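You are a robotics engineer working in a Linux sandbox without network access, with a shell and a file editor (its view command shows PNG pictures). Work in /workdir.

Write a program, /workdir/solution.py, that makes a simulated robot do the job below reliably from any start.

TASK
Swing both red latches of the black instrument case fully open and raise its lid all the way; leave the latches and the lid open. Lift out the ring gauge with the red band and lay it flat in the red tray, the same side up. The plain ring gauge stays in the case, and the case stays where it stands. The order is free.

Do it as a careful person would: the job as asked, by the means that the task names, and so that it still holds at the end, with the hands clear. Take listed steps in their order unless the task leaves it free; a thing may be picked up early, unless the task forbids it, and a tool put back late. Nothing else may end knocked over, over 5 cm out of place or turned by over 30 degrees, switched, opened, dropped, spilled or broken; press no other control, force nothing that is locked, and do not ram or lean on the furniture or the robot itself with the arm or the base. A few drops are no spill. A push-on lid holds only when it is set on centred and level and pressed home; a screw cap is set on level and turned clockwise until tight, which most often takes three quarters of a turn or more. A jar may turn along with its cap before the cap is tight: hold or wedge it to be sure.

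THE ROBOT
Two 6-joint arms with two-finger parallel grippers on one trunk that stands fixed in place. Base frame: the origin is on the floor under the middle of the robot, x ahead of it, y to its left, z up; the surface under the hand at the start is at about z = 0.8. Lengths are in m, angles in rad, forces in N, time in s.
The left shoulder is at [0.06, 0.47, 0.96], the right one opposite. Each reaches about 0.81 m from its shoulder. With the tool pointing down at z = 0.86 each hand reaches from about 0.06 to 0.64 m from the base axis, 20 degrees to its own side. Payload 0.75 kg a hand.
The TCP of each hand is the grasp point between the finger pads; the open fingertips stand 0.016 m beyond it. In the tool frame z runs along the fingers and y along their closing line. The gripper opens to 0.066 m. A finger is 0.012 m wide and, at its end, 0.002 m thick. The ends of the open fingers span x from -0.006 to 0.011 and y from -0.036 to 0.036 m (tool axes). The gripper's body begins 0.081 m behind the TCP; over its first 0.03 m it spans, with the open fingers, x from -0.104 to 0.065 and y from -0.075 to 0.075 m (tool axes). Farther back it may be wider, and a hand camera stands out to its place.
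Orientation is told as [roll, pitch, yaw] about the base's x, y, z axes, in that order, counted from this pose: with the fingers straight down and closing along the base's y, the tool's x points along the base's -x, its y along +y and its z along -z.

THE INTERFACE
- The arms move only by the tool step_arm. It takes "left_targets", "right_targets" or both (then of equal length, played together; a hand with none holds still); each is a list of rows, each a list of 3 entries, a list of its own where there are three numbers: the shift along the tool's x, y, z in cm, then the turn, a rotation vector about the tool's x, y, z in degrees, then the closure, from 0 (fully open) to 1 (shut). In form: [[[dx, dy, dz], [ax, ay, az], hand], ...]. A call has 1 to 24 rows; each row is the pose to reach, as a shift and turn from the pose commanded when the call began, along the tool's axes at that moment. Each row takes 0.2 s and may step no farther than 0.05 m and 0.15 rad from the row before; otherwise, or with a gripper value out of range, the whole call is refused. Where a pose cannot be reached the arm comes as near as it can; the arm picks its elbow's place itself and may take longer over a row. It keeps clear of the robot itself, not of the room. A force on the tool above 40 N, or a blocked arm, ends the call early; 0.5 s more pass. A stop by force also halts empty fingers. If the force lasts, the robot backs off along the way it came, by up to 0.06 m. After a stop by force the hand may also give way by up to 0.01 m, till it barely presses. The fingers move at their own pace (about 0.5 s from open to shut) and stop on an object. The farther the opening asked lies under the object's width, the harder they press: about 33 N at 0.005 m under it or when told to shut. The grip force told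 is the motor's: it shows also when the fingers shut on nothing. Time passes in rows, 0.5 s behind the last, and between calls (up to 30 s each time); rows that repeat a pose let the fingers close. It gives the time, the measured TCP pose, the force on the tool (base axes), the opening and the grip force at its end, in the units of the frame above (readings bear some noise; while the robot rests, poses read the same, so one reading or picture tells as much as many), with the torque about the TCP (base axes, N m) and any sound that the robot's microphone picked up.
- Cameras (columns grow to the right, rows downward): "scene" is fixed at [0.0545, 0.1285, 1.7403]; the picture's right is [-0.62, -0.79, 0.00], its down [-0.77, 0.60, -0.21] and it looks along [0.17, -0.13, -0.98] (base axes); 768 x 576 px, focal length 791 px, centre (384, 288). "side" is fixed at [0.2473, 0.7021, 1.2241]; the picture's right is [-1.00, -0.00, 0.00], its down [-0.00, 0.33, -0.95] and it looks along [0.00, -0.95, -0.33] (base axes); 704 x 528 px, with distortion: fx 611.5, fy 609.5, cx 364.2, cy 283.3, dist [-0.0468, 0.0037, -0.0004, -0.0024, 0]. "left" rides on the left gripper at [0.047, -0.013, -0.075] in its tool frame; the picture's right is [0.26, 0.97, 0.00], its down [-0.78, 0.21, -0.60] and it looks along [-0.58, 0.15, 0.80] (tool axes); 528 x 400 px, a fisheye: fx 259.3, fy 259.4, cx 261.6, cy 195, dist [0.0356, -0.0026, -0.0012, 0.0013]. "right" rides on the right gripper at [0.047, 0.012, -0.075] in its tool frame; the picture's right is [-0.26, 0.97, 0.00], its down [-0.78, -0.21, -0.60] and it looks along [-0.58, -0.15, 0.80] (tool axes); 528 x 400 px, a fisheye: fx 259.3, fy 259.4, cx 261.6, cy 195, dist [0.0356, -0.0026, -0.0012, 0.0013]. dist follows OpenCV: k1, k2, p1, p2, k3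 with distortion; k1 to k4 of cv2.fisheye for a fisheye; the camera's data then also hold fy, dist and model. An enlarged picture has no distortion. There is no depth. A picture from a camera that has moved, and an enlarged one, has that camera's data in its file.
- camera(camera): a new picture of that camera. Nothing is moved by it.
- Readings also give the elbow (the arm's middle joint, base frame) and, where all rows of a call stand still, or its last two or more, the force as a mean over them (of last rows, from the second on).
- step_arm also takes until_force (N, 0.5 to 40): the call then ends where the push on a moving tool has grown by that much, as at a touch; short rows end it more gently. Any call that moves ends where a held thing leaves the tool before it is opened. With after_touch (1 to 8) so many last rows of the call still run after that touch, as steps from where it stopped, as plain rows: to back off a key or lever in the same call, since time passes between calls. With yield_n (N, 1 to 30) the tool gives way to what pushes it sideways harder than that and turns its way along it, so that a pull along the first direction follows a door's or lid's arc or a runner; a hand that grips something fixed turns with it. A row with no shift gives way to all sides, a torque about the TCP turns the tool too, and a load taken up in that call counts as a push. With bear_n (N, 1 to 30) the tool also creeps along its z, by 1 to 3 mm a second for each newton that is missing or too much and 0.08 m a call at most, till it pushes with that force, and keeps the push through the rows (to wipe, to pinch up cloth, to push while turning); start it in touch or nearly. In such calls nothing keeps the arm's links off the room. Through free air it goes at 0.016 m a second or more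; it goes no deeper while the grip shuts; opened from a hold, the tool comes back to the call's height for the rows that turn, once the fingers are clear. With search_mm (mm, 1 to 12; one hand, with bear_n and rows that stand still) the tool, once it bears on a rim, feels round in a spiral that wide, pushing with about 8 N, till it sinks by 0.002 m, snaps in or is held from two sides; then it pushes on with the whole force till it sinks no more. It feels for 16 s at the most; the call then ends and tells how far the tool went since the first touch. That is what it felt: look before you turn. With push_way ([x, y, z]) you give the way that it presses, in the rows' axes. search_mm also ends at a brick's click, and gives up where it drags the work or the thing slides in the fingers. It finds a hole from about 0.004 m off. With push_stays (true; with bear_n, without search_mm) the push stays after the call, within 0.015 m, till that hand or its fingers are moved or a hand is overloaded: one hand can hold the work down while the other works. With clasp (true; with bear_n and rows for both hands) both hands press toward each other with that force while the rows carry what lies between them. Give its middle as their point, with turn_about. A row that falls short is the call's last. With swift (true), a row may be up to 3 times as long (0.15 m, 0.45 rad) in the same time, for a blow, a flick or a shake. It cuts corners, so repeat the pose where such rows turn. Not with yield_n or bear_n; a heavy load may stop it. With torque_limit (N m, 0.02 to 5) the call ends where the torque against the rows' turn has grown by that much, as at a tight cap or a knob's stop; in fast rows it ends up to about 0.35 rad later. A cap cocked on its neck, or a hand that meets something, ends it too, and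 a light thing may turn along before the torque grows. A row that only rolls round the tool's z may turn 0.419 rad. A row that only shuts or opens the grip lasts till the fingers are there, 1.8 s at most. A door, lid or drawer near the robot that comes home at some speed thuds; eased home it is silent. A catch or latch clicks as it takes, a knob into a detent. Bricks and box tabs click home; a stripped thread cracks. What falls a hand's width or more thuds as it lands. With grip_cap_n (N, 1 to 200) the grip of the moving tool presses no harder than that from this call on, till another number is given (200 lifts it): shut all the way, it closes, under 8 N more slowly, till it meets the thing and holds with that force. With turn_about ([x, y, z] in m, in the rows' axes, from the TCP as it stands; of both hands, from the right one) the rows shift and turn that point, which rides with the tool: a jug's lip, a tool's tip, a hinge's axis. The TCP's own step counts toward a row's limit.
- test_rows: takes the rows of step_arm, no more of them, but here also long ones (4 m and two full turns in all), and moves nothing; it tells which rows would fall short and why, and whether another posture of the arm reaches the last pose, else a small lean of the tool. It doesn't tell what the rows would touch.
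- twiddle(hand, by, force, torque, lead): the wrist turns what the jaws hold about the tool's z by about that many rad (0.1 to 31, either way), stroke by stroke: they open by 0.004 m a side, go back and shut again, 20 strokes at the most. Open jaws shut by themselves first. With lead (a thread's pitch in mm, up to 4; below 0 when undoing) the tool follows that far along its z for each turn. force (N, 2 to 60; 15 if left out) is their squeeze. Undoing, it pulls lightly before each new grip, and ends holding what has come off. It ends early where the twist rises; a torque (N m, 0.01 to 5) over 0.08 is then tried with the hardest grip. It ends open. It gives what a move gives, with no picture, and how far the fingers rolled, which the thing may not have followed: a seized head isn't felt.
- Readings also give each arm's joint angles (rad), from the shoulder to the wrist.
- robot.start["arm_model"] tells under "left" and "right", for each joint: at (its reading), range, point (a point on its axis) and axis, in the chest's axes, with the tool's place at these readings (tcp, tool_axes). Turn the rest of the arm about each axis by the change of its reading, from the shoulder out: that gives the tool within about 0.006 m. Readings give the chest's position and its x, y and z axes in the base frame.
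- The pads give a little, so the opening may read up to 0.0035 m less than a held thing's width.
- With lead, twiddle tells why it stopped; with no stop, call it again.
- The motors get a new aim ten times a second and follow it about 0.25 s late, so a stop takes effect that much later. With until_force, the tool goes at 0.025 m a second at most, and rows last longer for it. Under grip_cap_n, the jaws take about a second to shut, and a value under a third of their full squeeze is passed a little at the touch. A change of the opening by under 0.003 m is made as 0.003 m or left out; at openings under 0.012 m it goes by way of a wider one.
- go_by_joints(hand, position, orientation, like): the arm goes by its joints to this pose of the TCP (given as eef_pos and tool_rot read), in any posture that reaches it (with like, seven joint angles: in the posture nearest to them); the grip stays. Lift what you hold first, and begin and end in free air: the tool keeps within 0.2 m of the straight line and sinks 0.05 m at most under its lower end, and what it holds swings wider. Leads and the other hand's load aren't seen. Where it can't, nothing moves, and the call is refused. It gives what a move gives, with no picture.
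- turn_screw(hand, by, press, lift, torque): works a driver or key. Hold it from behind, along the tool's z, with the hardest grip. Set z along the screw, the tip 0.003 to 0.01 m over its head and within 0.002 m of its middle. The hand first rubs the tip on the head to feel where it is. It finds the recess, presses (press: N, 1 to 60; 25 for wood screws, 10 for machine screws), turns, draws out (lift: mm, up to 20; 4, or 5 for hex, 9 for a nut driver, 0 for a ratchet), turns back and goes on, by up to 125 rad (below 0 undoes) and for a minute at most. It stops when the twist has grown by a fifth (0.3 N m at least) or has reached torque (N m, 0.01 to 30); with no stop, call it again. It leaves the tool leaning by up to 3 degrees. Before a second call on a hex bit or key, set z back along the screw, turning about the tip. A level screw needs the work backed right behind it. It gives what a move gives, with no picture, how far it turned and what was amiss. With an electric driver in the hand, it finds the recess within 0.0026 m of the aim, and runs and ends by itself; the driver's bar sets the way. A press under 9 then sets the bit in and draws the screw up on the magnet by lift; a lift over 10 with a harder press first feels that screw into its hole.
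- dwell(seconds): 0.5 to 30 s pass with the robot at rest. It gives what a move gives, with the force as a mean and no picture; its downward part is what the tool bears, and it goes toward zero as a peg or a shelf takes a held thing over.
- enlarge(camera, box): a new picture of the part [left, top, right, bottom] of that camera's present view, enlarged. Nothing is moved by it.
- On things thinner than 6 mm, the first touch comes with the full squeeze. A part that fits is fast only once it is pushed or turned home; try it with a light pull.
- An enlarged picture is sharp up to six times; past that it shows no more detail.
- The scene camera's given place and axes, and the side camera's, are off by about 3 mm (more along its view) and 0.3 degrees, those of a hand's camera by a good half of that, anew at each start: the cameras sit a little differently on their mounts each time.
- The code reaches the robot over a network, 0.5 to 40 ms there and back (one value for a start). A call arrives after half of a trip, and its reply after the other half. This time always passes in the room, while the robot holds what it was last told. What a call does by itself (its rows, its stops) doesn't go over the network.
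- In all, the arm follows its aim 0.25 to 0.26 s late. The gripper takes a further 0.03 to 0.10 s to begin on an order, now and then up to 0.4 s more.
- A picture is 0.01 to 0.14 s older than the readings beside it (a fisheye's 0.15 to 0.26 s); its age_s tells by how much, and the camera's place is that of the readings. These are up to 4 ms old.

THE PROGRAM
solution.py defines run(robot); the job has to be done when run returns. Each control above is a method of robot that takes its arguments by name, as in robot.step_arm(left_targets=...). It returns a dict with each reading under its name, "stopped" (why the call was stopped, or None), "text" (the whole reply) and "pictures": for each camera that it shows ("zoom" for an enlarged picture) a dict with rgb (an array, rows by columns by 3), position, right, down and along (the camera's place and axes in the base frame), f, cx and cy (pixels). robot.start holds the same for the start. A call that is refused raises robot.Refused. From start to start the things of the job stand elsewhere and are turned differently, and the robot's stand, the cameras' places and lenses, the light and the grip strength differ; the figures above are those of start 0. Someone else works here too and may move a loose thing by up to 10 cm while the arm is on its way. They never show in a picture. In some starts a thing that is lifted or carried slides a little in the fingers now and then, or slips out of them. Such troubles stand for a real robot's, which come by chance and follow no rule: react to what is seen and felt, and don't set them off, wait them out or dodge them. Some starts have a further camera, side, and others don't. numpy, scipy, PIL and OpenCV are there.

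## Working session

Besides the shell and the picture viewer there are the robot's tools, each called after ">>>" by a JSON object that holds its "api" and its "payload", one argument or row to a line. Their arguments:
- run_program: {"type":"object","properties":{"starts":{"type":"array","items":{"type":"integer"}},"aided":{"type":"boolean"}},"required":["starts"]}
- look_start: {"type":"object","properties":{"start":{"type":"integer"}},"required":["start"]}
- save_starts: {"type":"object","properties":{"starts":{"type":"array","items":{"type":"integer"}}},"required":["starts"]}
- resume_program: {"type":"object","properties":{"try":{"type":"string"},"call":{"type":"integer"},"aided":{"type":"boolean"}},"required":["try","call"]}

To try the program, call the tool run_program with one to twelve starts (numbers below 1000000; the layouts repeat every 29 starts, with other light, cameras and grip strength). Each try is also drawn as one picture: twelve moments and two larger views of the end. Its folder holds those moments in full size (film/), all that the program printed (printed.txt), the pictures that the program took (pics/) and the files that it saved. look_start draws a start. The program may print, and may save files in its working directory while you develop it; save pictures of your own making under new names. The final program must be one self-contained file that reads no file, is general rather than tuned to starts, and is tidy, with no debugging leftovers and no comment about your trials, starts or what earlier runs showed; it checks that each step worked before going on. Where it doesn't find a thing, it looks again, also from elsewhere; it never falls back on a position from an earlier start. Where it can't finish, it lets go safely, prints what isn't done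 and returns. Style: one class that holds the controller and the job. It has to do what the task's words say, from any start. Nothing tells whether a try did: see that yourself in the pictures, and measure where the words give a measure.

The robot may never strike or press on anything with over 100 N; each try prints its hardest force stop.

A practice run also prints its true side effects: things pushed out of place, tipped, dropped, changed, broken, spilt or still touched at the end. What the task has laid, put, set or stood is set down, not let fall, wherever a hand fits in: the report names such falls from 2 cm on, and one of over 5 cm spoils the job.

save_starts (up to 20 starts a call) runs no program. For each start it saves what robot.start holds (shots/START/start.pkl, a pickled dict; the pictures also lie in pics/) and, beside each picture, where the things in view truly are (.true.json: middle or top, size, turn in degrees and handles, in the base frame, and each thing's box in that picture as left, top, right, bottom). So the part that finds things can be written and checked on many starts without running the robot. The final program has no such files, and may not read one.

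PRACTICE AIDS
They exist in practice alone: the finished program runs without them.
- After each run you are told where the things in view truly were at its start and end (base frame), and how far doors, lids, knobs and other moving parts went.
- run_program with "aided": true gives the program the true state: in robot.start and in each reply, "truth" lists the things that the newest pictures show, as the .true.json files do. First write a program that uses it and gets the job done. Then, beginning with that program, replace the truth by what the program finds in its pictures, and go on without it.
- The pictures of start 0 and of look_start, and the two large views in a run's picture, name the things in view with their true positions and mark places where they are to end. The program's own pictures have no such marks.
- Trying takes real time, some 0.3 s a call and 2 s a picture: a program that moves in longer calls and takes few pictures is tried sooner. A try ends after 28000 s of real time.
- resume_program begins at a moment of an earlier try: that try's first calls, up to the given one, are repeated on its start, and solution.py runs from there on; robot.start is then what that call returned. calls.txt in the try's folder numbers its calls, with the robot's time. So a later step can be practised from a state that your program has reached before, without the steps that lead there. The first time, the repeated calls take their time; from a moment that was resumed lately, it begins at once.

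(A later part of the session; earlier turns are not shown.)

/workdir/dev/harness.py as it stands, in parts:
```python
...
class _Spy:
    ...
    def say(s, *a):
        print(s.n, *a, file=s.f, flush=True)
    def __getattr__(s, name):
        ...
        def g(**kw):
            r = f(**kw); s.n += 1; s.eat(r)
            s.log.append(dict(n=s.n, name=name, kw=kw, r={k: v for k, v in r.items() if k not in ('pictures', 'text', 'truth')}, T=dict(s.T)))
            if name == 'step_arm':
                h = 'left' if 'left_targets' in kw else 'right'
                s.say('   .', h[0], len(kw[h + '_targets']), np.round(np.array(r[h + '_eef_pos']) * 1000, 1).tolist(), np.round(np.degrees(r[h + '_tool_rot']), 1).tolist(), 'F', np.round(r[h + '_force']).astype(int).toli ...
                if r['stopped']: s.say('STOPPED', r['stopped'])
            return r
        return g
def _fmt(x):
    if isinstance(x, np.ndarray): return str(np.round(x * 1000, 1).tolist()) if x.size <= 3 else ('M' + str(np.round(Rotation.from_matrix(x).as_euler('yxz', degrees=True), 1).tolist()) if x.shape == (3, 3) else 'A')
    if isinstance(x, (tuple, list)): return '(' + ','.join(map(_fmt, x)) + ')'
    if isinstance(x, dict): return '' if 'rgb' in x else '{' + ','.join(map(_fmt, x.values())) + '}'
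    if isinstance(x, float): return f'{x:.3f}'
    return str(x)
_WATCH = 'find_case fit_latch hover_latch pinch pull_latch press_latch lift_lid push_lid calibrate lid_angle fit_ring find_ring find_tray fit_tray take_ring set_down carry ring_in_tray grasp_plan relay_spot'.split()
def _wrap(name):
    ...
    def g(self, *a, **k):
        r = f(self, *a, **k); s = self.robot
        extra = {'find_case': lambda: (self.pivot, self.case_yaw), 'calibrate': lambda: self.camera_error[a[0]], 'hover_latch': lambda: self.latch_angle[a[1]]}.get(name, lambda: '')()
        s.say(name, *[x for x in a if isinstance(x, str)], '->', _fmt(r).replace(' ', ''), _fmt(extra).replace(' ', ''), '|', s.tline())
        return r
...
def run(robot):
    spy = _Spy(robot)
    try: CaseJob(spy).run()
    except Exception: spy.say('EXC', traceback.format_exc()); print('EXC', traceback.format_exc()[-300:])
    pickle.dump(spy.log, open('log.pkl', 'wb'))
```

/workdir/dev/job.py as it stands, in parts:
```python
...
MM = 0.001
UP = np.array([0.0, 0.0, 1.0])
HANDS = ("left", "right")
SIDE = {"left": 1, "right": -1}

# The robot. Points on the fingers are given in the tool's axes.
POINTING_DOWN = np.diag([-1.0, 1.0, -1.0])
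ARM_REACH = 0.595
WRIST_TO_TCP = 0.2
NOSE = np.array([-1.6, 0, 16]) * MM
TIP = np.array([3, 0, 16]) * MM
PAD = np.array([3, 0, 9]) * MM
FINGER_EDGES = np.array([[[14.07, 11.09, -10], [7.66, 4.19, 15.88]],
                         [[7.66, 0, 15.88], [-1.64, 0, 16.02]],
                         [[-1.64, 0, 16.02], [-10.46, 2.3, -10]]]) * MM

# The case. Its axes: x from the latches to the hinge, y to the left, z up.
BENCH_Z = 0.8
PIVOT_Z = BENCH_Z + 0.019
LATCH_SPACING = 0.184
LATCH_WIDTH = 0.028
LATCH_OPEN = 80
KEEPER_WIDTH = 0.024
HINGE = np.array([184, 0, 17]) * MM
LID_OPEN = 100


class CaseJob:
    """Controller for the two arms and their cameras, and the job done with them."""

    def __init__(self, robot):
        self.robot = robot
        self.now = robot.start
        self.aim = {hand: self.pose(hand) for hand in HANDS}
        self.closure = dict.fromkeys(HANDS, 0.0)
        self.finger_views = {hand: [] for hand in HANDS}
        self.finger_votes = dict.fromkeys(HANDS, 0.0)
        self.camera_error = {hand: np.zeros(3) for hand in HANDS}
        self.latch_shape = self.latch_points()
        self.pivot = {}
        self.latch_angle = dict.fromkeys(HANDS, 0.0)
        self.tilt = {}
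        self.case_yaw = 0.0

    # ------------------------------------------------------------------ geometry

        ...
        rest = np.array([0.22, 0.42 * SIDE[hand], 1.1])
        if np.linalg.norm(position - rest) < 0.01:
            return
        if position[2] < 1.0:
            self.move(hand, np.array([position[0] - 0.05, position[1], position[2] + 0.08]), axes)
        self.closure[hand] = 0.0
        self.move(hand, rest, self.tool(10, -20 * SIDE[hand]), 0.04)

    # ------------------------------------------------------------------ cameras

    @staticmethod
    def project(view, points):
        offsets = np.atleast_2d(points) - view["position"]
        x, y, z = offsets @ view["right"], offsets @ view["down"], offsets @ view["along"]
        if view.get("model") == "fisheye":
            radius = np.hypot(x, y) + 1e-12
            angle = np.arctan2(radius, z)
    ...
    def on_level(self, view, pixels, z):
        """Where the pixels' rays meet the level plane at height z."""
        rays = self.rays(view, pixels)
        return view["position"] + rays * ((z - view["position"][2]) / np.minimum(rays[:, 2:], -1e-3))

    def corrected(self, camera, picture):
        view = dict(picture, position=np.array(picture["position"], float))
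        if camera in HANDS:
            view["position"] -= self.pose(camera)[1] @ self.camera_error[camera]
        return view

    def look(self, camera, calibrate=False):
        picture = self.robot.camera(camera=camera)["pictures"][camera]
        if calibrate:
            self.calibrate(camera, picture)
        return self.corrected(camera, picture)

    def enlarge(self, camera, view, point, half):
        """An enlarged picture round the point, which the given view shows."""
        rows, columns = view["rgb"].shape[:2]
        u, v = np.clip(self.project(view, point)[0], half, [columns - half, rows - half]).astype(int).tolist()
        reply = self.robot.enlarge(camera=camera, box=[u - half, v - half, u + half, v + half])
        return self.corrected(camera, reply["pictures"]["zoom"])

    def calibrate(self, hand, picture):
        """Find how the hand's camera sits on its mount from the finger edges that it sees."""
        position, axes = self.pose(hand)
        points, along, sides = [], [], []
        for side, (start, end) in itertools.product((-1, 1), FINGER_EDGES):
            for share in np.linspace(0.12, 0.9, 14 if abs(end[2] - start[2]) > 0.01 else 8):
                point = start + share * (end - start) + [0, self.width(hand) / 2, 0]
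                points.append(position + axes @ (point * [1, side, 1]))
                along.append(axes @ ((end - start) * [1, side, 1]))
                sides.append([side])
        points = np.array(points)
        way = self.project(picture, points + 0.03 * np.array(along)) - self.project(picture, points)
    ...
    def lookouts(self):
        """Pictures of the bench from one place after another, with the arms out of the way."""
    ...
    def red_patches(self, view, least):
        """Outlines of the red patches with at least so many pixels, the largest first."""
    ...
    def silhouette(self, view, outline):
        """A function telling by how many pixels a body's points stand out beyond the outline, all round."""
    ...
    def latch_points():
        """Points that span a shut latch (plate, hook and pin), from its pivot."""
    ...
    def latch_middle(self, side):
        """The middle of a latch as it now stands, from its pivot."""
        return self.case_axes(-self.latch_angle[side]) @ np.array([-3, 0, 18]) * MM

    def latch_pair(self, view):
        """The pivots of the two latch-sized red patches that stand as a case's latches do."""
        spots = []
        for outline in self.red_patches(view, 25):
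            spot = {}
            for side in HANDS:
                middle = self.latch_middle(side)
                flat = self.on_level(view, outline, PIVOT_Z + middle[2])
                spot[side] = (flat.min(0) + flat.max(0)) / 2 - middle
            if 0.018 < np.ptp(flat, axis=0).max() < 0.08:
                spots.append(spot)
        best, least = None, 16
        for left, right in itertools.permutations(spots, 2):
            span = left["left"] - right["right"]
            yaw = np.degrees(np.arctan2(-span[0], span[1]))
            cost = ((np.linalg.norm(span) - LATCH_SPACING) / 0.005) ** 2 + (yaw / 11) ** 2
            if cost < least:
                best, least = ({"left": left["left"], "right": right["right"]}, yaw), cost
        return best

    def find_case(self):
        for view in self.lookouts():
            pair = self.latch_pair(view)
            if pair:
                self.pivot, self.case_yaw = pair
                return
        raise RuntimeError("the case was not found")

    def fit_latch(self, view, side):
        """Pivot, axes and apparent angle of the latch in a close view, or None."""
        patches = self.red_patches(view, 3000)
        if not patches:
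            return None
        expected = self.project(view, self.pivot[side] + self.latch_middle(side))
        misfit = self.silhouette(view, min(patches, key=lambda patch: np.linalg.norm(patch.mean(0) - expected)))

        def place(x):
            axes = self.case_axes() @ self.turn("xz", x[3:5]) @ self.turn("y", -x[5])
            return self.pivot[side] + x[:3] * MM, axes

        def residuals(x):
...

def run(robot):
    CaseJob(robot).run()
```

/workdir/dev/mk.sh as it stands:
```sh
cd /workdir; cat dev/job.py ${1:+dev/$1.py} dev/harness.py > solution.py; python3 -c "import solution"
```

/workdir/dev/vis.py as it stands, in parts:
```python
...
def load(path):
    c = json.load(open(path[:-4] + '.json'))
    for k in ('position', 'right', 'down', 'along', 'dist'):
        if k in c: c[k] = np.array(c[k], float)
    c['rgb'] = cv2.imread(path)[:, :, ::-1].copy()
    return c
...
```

View /tmp/s.jpg

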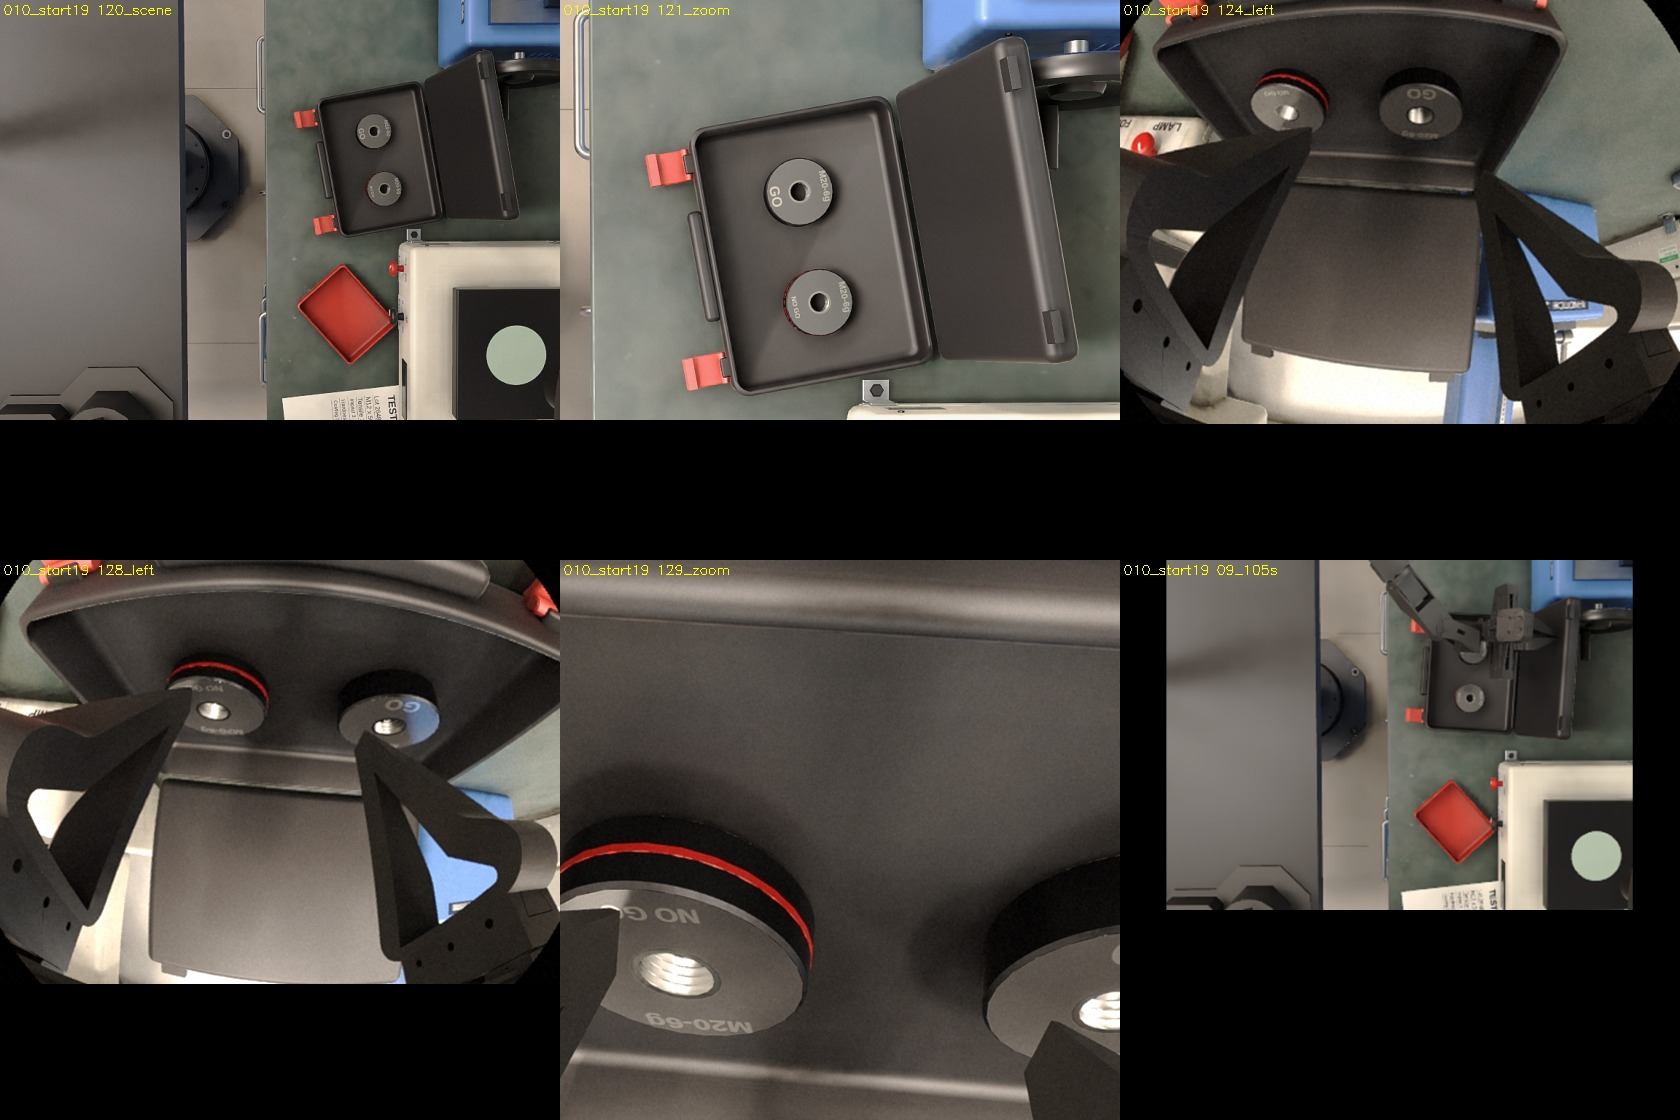

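```bash
cd /workdir; cp dev/job.py dev/old/job_v1.py; python3 - <<'EOF'
import re
s=open('dev/job.py').read()
def between(a,b,new):
    global s
    i=s.index(a); j=s.index(b,i); s=s[:i]+new+s[j:]
between('# The robot. Points','    # ------------------------------------------------------------------ cameras','''# The robot. Points on the fingers are given in the tool's axes.
JOINTS = [0, 1, 3, 4, 5, 6]
JOINT_LAG = np.radians([[-0.15, -1.4, -0.35, -0.05, -0.1, -0.1], [0.15, 0.5, 0.4, 0.05, 0.1, 0.1]])
POINTING_DOWN = np.diag([-1.0, 1.0, -1.0])
ARM_REACH = 0.597
WRIST_TO_TCP = 0.2
NOSE = np.array([-1.6, 0, 16]) * MM
TIP = np.array([3, 0, 16]) * MM
PAD = np.array([3, 0, 9]) * MM
FINGER_EDGES = np.array([[[14.07, 11.09, -10], [7.66, 4.19, 15.88]],
                         [[7.66, 0, 15.88], [-1.64, 0, 16.02]],
                         [[-1.64, 0, 16.02], [-10.46, 2.3, -10]]]) * MM

# The case. Its origin lies between the latch pivots; x points to the hinge, y to the left.
BENCH_Z = 0.8
PIVOT_Z = BENCH_Z + 0.019
WALL_Z = BENCH_Z + 0.036
LATCH_SPACING = 0.184
LATCH_WIDTH = 0.028
LATCH_OPEN = 80
KEEPER_WIDTH = 0.024
CASE_MIDDLE = np.array([94, 0, 0]) * MM
CASE_SIZE = np.array([180, 240]) * MM
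HINGE = np.array([184, 0, 17]) * MM
LID_OPEN = 100

# The ring gauge, whose band runs round its middle, and the tray.
RING_RADIUS = 0.03
RING_HEIGHT = 0.018
BAND_Z = BENCH_Z + 0.014
TRAY_SIZE = np.array([140, 110]) * MM
TRAY_RIM_Z = BENCH_Z + 0.025
TRAY_FLOOR_Z = BENCH_Z + 0.003


class CaseJob:
    """Controller for the two arms and their cameras, and the job done with them."""

    def __init__(self, robot):
        self.robot = robot
        self.now = robot.start
        self.model = robot.start["arm_model"]
        self.chest = np.array(robot.start["chest position"])
        self.sent = {hand: self.reading(hand) for hand in HANDS}
        self.aim_joints = {hand: self.joints(hand) for hand in HANDS}
        self.lag = {hand: JOINT_LAG.copy() for hand in HANDS}
        self.sense = {hand: np.ones(6, int) for hand in HANDS}
        self.closure = dict.fromkeys(HANDS, 0.0)
        self.finger_views = {hand: [] for hand in HANDS}
        self.finger_votes = dict.fromkeys(HANDS, 0.0)
        self.camera_error = {hand: np.zeros(3) for hand in HANDS}
        # What the looks at the latches refine: both arms' joint offsets, and the case's x, y and yaw.
        self.estimate = np.zeros(15)
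        self.spread = np.diag(np.r_[np.full(12, np.radians(1.5)), np.ones(3)] ** 2)
        self.case_origin = np.zeros(3)
        self.latch_shape = self.latch_points()
        self.latch_angle = dict.fromkeys(HANDS, 0.0)
        self.latch_touched = dict.fromkeys(HANDS, False)

    # ------------------------------------------------------------------ geometry

    @staticmethod
    def turn(axis, degrees):
        return Rotation.from_euler(axis, degrees, degrees=True).as_matrix()

    def tool(self, lean, yaw):
        """Tool axes with the fingers leaning forward from straight down, heading along yaw."""
        return self.turn("z", yaw) @ self.turn("y", -lean) @ POINTING_DOWN

    @property
    def case_yaw(self):
        return np.degrees(self.estimate[14])

    def case_axes(self, pitch=0.0):
        return self.turn("z", self.case_yaw) @ self.turn("y", pitch)

    def on_case(self, point):
        return self.case_origin + self.case_axes() @ point

    def pivot(self, side):
        return self.on_case([0, SIDE[side] * LATCH_SPACING / 2, 0])

    @staticmethod
    def other(hand):
        return HANDS[hand == "left"]

    def shoulder(self, hand):
        return self.chest + self.model[hand]["point"][1]

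    def stretch(self, hand, position, axes):
        """Distance from shoulder to wrist that a tool pose needs."""
        return np.linalg.norm(position - WRIST_TO_TCP * axes[:, 2] - self.shoulder(hand))

    def nearer_hand(self, point):
        return min(HANDS, key=lambda hand: np.linalg.norm(point - self.shoulder(hand)))

    # ------------------------------------------------------------------ the arms

    def forward(self, hand, joints):
        """TCP, tool axes and Jacobian at these joint angles."""
        model = self.model[hand]
        frame, origin, ways, points = np.eye(3), self.chest, [], []
        for index, angle in zip(JOINTS, joints):
            axis, point = np.array(model["axis"][index]), np.array(model["point"][index])
            ways.append(frame @ axis)
            points.append(origin + frame @ point)
            frame = frame @ cv2.Rodrigues(axis / np.linalg.norm(axis) * (angle - model["at"][index]))[0]
            origin = points[-1] - frame @ point
        position = origin + frame @ model["tcp"]
        axes = Rotation.from_matrix(frame @ np.transpose(model["tool_axes"])).as_matrix()
        return position, axes, np.hstack([np.cross(ways, position - points), ways]).T

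    def inverse(self, hand, position, axes, joints):
        """Joint angles near the given ones that bring the tool as near to the pose as can be."""
        low, high = np.array(self.model[hand]["range"])[JOINTS].T
        for _ in range(12):
            here, frame, jacobian = self.forward(hand, joints)
            error = np.r_[position - here, Rotation.from_matrix(axes @ frame.T).as_rotvec()]
            if np.linalg.norm(error) < 2e-5:
                break
            step = np.linalg.solve(jacobian.T @ jacobian + 1e-4 * np.eye(6), jacobian.T @ error)
            joints = np.clip(joints + step / max(1, np.abs(step).max() / 0.2), low + 0.06, high - 0.06)
        return joints

    def offsets(self, hand):
        first = 6 * HANDS.index(hand)
        return self.estimate[first:first + 6]

    def reading(self, hand):
        axes = Rotation.from_euler("xyz", self.now[hand + "_tool_rot"]).as_matrix() @ POINTING_DOWN
        return np.array(self.now[hand + "_eef_pos"]), axes

    def joints(self, hand):
        return self.inverse(hand, *self.reading(hand), np.array(self.now[hand + "_joint angles"])[JOINTS])

    def pose(self, hand):
        """Where the tool is: its reading, corrected for the joint offsets."""
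        return self.forward(hand, self.joints(hand) + self.offsets(hand))[:2]

    def aim(self, hand):
        """Where the tool is meant to be."""
        return self.forward(hand, self.aim_joints[hand] + self.offsets(hand))[:2]

    def width(self, hand):
        return self.now[hand + "_width"]

    @staticmethod
    def line(start, end, step, most_turn):
        """Evenly spaced poses after start, up to end."""
        spin = Rotation.from_matrix(end[1] @ start[1].T).as_rotvec()
        count = int(max(np.linalg.norm(end[0] - start[0]) / step, np.linalg.norm(spin) / most_turn)) + 1
        return [(start[0] + share * (end[0] - start[0]), Rotation.from_rotvec(share * spin).as_matrix() @ start[1])
                for share in np.arange(1, count + 1) / count]

    def command(self, hand):
        """The pose to order so that each joint, trailing by its friction, rests at its aim."""
        return self.forward(hand, self.aim_joints[hand] + self.lag[hand][self.sense[hand], range(6)])[:2]

    def send(self, hand, commands):
        """Order the poses one after another; false if the robot stopped on the way."""
        poses = [self.sent[hand]]
        for pose in commands:
            poses += self.line(poses[-1], pose, 0.048, 0.145)
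        poses = poses[1:] + poses[-1:]
        for first in range(0, len(poses), 24):
            part = poses[first:first + 24]
            origin, frame = self.sent[hand]
            rows = [[(100 * frame.T @ (position - origin)).tolist(),
                     Rotation.from_matrix(frame.T @ axes).as_rotvec(degrees=True).tolist(),
                     self.closure[hand]] for position, axes in part]
            self.now = self.robot.step_arm(**{hand + "_targets": rows})
            self.sent[hand] = part[-1]
            if self.now["stopped"]:
                self.sent[hand] = self.reading(hand)
                self.aim_joints[hand] = self.joints(hand)
                return False
        return True

    def play(self, hand, poses):
        """Run the tool through the poses."""
        commands = []
        for position, axes in poses:
            before = self.aim_joints[hand]
            after = self.inverse(hand, position, axes, before + self.offsets(hand)) - self.offsets(hand)
            self.sense[hand] = np.where(abs(after - before) > 5e-4, after > before, self.sense[hand])
            self.aim_joints[hand] = after
            commands.append(self.command(hand))
        return self.send(hand, commands)

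    def move(self, hand, position, axes, step=0.025):
        """Go along a straight line, slowing down at its end."""
        poses = [self.aim(hand)] + self.line(self.aim(hand), (position, axes), step, 0.11)
        return self.play(hand, poses[1:-1] + self.line(poses[-2], poses[-1], step / 2.5, 0.045))

    def shift(self, hand, offset, step=0.015):
        position, axes = self.aim(hand)
        return self.move(hand, position + offset, axes, step)

    def settle(self, hand, rounds, tolerance=0.9 * MM):
        """In free air, learn how far each joint trails and close the gap to the aim."""
        for _ in range(rounds):
            if np.linalg.norm(self.aim(hand)[0] - self.pose(hand)[0]) < tolerance:
                break
            error = self.aim_joints[hand] - self.joints(hand)
            self.lag[hand][self.sense[hand], range(6)] += 0.8 * error
            self.lag[hand] = np.clip(self.lag[hand], JOINT_LAG - 0.025, JOINT_LAG + 0.025)
            self.sense[hand] = np.where(abs(error) > 1e-3, error > 0, self.sense[hand])
            if not self.send(hand, [self.command(hand)]):
                return False
        return True

    def go(self, hand, position, axes, rounds=1, step=0.025):
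        return self.move(hand, position, axes, step) and self.settle(hand, rounds)

    def swing(self, hand, centre, degrees, step=4):
        """Turn the hand rigidly about the line through centre along the case's y."""
        position, axes = self.aim(hand)
        count = int(abs(degrees) / step) + 1
        turns = [self.case_axes(degrees * k / count) @ self.case_axes().T for k in range(1, count + 1)]
        return self.play(hand, [(centre + turn @ (position - centre), turn @ axes) for turn in turns])

    def grip(self, hand, closure):
        self.closure[hand] = closure
        self.send(hand, [self.sent[hand]])
        return self.width(hand)

    def park(self, hand):
        """Draw the empty hand back over the gap in front of the bench, on its own side."""
        position, axes = self.aim(hand)
        rest = np.array([0.22, 0.42 * SIDE[hand], 1.1])
        if np.linalg.norm(position - rest) < 0.04:
            return
        if position[2] < 0.95:
            self.move(hand, np.array([position[0] - 0.04, position[1], 0.97]), axes)
        self.closure[hand] = 0.0
        self.move(hand, rest, self.tool(10, -20 * SIDE[hand]), 0.035)

''')
between('    def corrected(','    def look(','''    def corrected(self, camera, picture):
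        """The picture with the place and axes that its camera truly has."""
        view = dict(picture, position=np.array(picture["position"], float))
        if camera in HANDS:
            (read, read_axes), (position, axes) = self.reading(camera), self.pose(camera)
            view["position"] = position + axes @ (read_axes.T @ (view["position"] - read) - self.camera_error[camera])
            view.update({key: axes @ read_axes.T @ view[key] for key in ("right", "down", "along")})
        return view

''')
s=s.replace('''        position, axes = self.pose(hand)
        points, along, sides''','''        position, axes = self.reading(hand)
        points, along, sides''')
between('    def latch_pair(','def run(robot)','''    def latch_pair(self, view):
        """The case's x, y and yaw from two latch-sized red patches that stand as its latches do."""
        spots = []
        for outline in self.red_patches(view, 25):
            spot = {}
            for side in HANDS:
                middle = self.latch_middle(side)
                flat = self.on_level(view, outline, PIVOT_Z + middle[2])
                spot[side] = (flat.min(0) + flat.max(0)) / 2 - middle
            if 0.018 < np.ptp(flat, axis=0).max() < 0.08:
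                spots.append(spot)
        best, least = None, 16
        for left, right in itertools.permutations(spots, 2):
            span = left["left"] - right["right"]
            yaw = np.arctan2(-span[0], span[1])
            cost = ((np.linalg.norm(span) - LATCH_SPACING) / 0.005) ** 2 + (yaw / 0.19) ** 2
            if cost < least:
                best, least = np.r_[(left["left"] + right["right"])[:2] / 2, yaw], cost
        return best

    def find_case(self):
        for view in self.lookouts():
            found = self.latch_pair(view)
            if found is not None:
                self.estimate[12:] = found
                self.spread[12:], self.spread[:, 12:] = 0, 0
                self.doubt_case(*((0.03, 4) if view.get("model") == "fisheye" else (0.008, 0.8)))
                self.case_origin = np.r_[found[:2], PIVOT_Z]
                return
        raise RuntimeError("the case was not found")

    def doubt_case(self, distance, degrees):
        """Allow for the case having shifted and turned by about so much."""
        self.spread[12:, 12:] += np.diag([distance, distance, np.radians(degrees)]) ** 2

    def fit_latch(self, view, side):
        """Pivot, and roll, opening angle and yaw in the case's axes, of the latch in a close view."""
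        patches = self.red_patches(view, 3000)
        if not patches:
            return None
        near, frame = self.pivot(side), self.case_axes()
        expected = self.project(view, near + self.latch_middle(side))
        misfit = self.silhouette(view, min(patches, key=lambda patch: np.linalg.norm(patch.mean(0) - expected)))

        def residuals(x):
            axes = frame @ self.turn("yxz", [-x[4], x[3], x[5]])
            return np.r_[misfit(self.latch_shape @ axes.T + near + x[:3] * MM) / 0.4, x[:3] / 20, x[[3, 5]] / 3]

        fit = min((least_squares(residuals, [0, 0, 0, 0, angle, 0], loss="soft_l1") for angle in (0, 40, 80)),
                  key=lambda fit: fit.cost)
        if 0.4 * np.sqrt(np.mean(fit.fun[:48] ** 2)) > 2.5 or np.linalg.norm(fit.x[:3]) > 40:
            return None
        return near + fit.x[:3] * MM, fit.x[3:]

    def view_latch(self, hand, side, calibrate=False):
        view = self.look(hand, calibrate)
        return self.fit_latch(self.enlarge(hand, view, self.pivot(side) + self.latch_middle(side), 80), side)

    def sight_latch(self, hand, side, calibrate=False):
        """Measure a latch with the free hand's camera, and refine the case's place and the joint offsets."""
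        found = self.view_latch(hand, side, calibrate)
        if found is None:
            return False
        pivot, (roll, angle, yaw) = found
        position, _, jacobian = self.forward(hand, self.joints(hand) + self.offsets(hand))
        sway = np.vstack([jacobian[:3] + np.cross(jacobian[3:].T, pivot - position).T,
                          self.case_axes().T @ jacobian[3:]])
        arm = self.pivot(side) - self.case_origin
        columns = 6 * HANDS.index(hand) + np.arange(6)
        effect = np.zeros((6, 15))
        effect[:, columns] = -sway
        effect[:2, 12:14], effect[:3, 14], effect[5, 14] = np.eye(2), np.cross(UP, arm), 1
        surprise = np.r_[pivot - arm - [*self.estimate[12:14], PIVOT_Z], np.radians([roll, -angle, yaw])]
        noise = np.diag(np.r_[np.array([0.8, 0.8, 1.2]) * MM,
                              np.radians([0.7, 1000 if self.latch_touched[side] else 1, 0.9])] ** 2)
        if surprise @ np.linalg.solve(effect @ self.spread @ effect.T + noise, surprise) > 35:
            self.doubt_case(0.03, 8)
        gain = self.spread @ effect.T @ np.linalg.inv(effect @ self.spread @ effect.T + noise)
        change = gain @ surprise
        self.estimate = self.estimate + change
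        self.spread = self.spread - gain @ effect @ self.spread
        moved = sway @ change[columns]
        self.case_origin = self.case_origin + pivot + moved[:3] - self.pivot(side)
        self.latch_angle[side] = angle - np.degrees(moved[4]) if self.latch_touched[side] else 0.0
        return True

    def hover_latch(self, hand, side, leans=(20,)):
        """Stand over a latch and measure it; look for the case anew if it is not there."""
        self.closure[hand] = 0.0
        for _ in range(3):
            for lean in leans:
                axes = self.tool(lean, self.case_yaw)
                self.go(hand, self.pivot(side) + self.case_axes() @ [-0.015, 0, 0.065] - axes @ NOSE, axes)
                if not self.sight_latch(hand, side, calibrate=True):
                    break
            else:
                return
            self.find_case()
        raise RuntimeError(f"the {side} latch could not be made out")

    def pinch(self, hand, side, spot, lean, thickness):
        """Close the fingers on both sides of a spot, given from the latch's pivot."""
        self.closure[hand] = 0.25
        for standoff, rounds in (([-0.008, 0, 0.014], 1), ([0, 0, 0], 3)):
            axes = self.tool(lean, self.case_yaw)
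            target = self.pivot(side) + self.case_axes() @ (spot + standoff) - axes @ NOSE
            if not self.go(hand, target, axes, rounds, 0.015) or any(standoff) and not self.sight_latch(hand, side):
                return False
        self.doubt_case(0.004, 1.5)
        return abs(self.grip(hand, 1.0) - thickness) < 4 * MM

    def pull_latch(self, hand, side):
        """Pry the latch off its catch, with the lid's edge as a fulcrum, and swing it half open."""
        angle = self.latch_angle[side]
        spot = self.turn("y", -angle) @ np.array([1.5, 0, 23]) * MM
        if self.pinch(hand, side, spot, 14, LATCH_WIDTH):
            self.latch_touched[side] = True
            pivot = self.pivot(side)
            for degrees in (17, 6, 6, 6):
                if angle > 5.5 or not self.swing(hand, self.pivot(side) + 0.033 * UP, degrees):
                    break
                seen = self.view_latch(hand, side)
                if seen:
                    pivot, angle = seen[0], seen[1][1]
            if angle > 5.5:
                self.swing(hand, pivot, angle - 48)
        self.grip(hand, 0.0)
        self.shift(hand, -0.025 * self.aim(hand)[1][:, 2])

    def press_latch(self, hand, side):
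        """Press the half-open latch down to its stop with the shut fingertips."""
        axes = self.tool(12, self.case_yaw)
        hook = np.array([4, 0, 30]) * MM
        path = [self.pivot(side) + self.case_axes(-angle) @ hook - axes @ TIP
                for angle in np.linspace(min(self.latch_angle[side], LATCH_OPEN), LATCH_OPEN, 6)]
        path += [path[-1] - depth * UP for depth in (0.004, 0.008)]
        self.closure[hand] = 0.97
        if self.go(hand, path[0] + 0.012 * UP, axes, 2, 0.012):
            self.play(hand, [(point, axes) for point in path])
        self.doubt_case(0.002, 0.7)
        self.shift(hand, 0.04 * UP)

    def open_latch(self, side):
        hand = self.nearer_hand(self.pivot(side))
        self.park(self.other(hand))
        self.hover_latch(hand, side, (45, 0))
        pressed = False
        for _ in range(6):
            if self.latch_angle[side] < 33:
                self.pull_latch(hand, side)
            else:
                self.press_latch(hand, side)
                pressed = True
            self.hover_latch(hand, side)
            if pressed and self.latch_angle[side] > LATCH_OPEN - 2:
                return
        raise RuntimeError(f"the {side} latch is not fully open")

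    # ------------------------------------------------------------------ the lid

    def lift_lid(self, hand, side):
        """Lift the lid by the keeper behind a latch; its hinge then holds it."""
        held = (self.pinch(hand, side, np.array([3.5, 0, 23]) * MM, 45, KEEPER_WIDTH)
                and self.swing(hand, self.on_case(HINGE), 38, 3)
                and self.width(hand) > KEEPER_WIDTH - 4 * MM)
        self.grip(hand, 0.0)
        self.shift(hand, self.case_axes() @ [-0.05, 0, 0.01])
        return held

    def push_lid(self, hand, start, end):
        """Put the shut fingertips under the lid and push it over."""
        hinge = self.on_case(HINGE + [0, SIDE[hand] * 0.055, 0])
        axes = self.tool(72, self.case_yaw)

        def spot(angle, radius, gap):
            return hinge + self.case_axes(angle) @ [-radius, 0, -gap] - axes @ NOSE

        self.closure[hand] = 0.97
        self.go(hand, spot(start, 0.215, 0.025), axes)
        self.move(hand, spot(start, 0.16, 0.025), axes, 0.015)
        self.play(hand, [(spot(angle, 0.16, 0), axes) for angle in np.linspace(start - 5, end - 6, 20)])
        for angle in (end - 4, end - 2, end, end + 1.5):
            self.move(hand, spot(angle, 0.16, 0), axes)
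            nose = self.case_axes().T @ (self.pose(hand)[0] + self.pose(hand)[1] @ NOSE - hinge)
            self.robot.say('nose angle', angle, np.degrees(np.arctan2(nose[2], -nose[0])).round(1))
            if angle == end - 4:
                self.look(hand)
        self.doubt_case(0.004, 1.5)
        self.shift(hand, self.case_axes() @ [-0.1, 0, 0], 0.025)

    def raise_lid(self):
        hand = self.nearer_hand(self.case_origin)
        self.park(self.other(hand))
        if self.lift_lid(hand, hand):
            self.push_lid(hand, 34, LID_OPEN)

    # ------------------------------------------------------------------ the job

    def run(self):
        for hand in HANDS:
            self.calibrate(hand, self.robot.start["pictures"][hand])
        self.find_case()
        last = self.nearer_hand(self.case_origin)
        self.open_latch(self.other(last))
        self.open_latch(last)
        self.raise_lid()
        self.experiment(last)

    def experiment(self, hand):
        views = []
        def keep(v):
            views.append(dict(view=v, T=dict(self.robot.T), origin=self.case_origin, yaw=self.case_yaw)); return v
        self.closure[hand] = 0.0
        self.go(hand, self.on_case([0.0, 0.03 * SIDE[hand], 0.12]), self.tool(50, 0))
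        keep(self.look(hand))
        self.park(hand)
        keep(self.look("scene"))
        centre = self.on_case(CASE_MIDDLE)
        axes = self.tool(30, -35 * SIDE[hand])
        self.go(hand, centre + [-0.04, 0, 0.1], axes)
        keep(self.look(hand))
        self.go(hand, centre + [-0.01, -0.05, 0.04], axes)
        view = keep(self.look(hand))
        keep(self.enlarge(hand, view, centre + [0, -0.05, 0], 100))
        self.park(hand)
        pickle.dump(views, open('views.pkl', 'wb'))


''')
open('dev/job.py','w').write(s)
h=open('dev/harness.py').read()
h=h.replace("lambda: (self.pivot, self.case_yaw)","lambda: (self.case_origin, self.case_yaw), 'sight_latch': lambda: (self.pivot(a[1]), np.degrees(self.offsets(a[0])).round(1).tolist().__str__(), self.latch_angle[a[1]])")
h=h.replace("'find_case fit_latch hover_latch pinch","'find_case fit_latch sight_latch pinch").replace(" calibrate lid_angle"," lid_angle")
h=h.replace("def _fmt(x):\n","def _fmt(x):\n    if isinstance(x, np.ndarray) and x.size == 3 and abs(x).max() > 1.5: return str(x.round(1).tolist())\n")
h=h.replace("""                s.say('   .', h[0], len(kw[h + '_targets']), np.round(np.array(r[h + '_eef_pos']) * 1000, 1).tolist(), np.round(np.degrees(r[h + '_tool_rot']), 1).tolist(), 'F', np.round(r[h + '_force']).astype(int).tolist(),""","""                j = s.job; j.now = r; p = j.pose(h)[0]
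                s.say('   .', h[0], len(kw[h + '_targets']), np.round(p * 1000).astype(int).tolist(), 'e', np.round((j.aim(h)[0] - p) * 1000, 1).tolist(),""")
h=h.replace("try: CaseJob(spy).run()","try: spy.job = CaseJob(spy); spy.job.run()")
open('dev/harness.py','w').write(h)
EOF
sh dev/mk.sh; cat > dev/fake.py <<'EOF'
import sys,pickle,numpy as np,time
sys.path.insert(0,'dev'); from job import *
class R: pass
r=R(); r.start=pickle.load(open('shots/11/start.pkl','rb')); j=CaseJob(r)
for h in HANDS: print(j.pose(h)[0]-j.reading(h)[0], j.joints(h)-np.array(r.start[h+'_joint angles'])[JOINTS])
def step_arm(**kw):
    rows=list(kw.values())[0]; print(len(rows),np.round(rows[-1][0],1),np.round(rows[-1][1],1)); return r.start
r.step_arm=step_arm; t=time.time(); j.park('left'); j.move('left',np.array([.45,.1,.87]),j.tool(45,0)); print(time.time()-t,j.aim('left')); j.move('left',np.array([.65,-.1,.87]),j.tool(0,0)); print(j.aim('left'))
EOF
python3 dev/fake.py
```

```text
[1.73693612e-07 7.07789019e-07 6.37759038e-07] [ 0.00107461  0.00113708  0.00067838 -0.00199874 -0.00019095  0.00168092]
[1.35655808e-08 4.64781037e-07 7.14666328e-07] [ 6.57897070e-05  3.02067390e-04  9.23661044e-04 -7.78592775e-04
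 -3.67395300e-04 -1.06078031e-03]
13 [ 5.4 31.6  2.4] [  2.6 -11.2  19.9]
22 [-28.  -22.4  29.2] [ -9.6 -33.7 -17.8]
0.04071307182312012 (array([0.44999958, 0.10000051, 0.86999962]), array([[-7.07106723e-01,  1.51728388e-07,  7.07106839e-01],
       [-1.06939281e-08,  1.00000000e+00, -2.25270253e-07],
       [-7.07106839e-01, -1.66851860e-07, -7.07106723e-01]]))
16 [-8.2 -6.3  0.9] [ 6.8 34.4 -3.2]
(array([0.51311638, 0.03421663, 0.92276054]), array([[-0.9825456 ,  0.00745736,  0.18587237],
       [-0.01686598,  0.99150948, -0.12893599],
       [-0.18525573, -0.12982041, -0.9740775 ]]))
```

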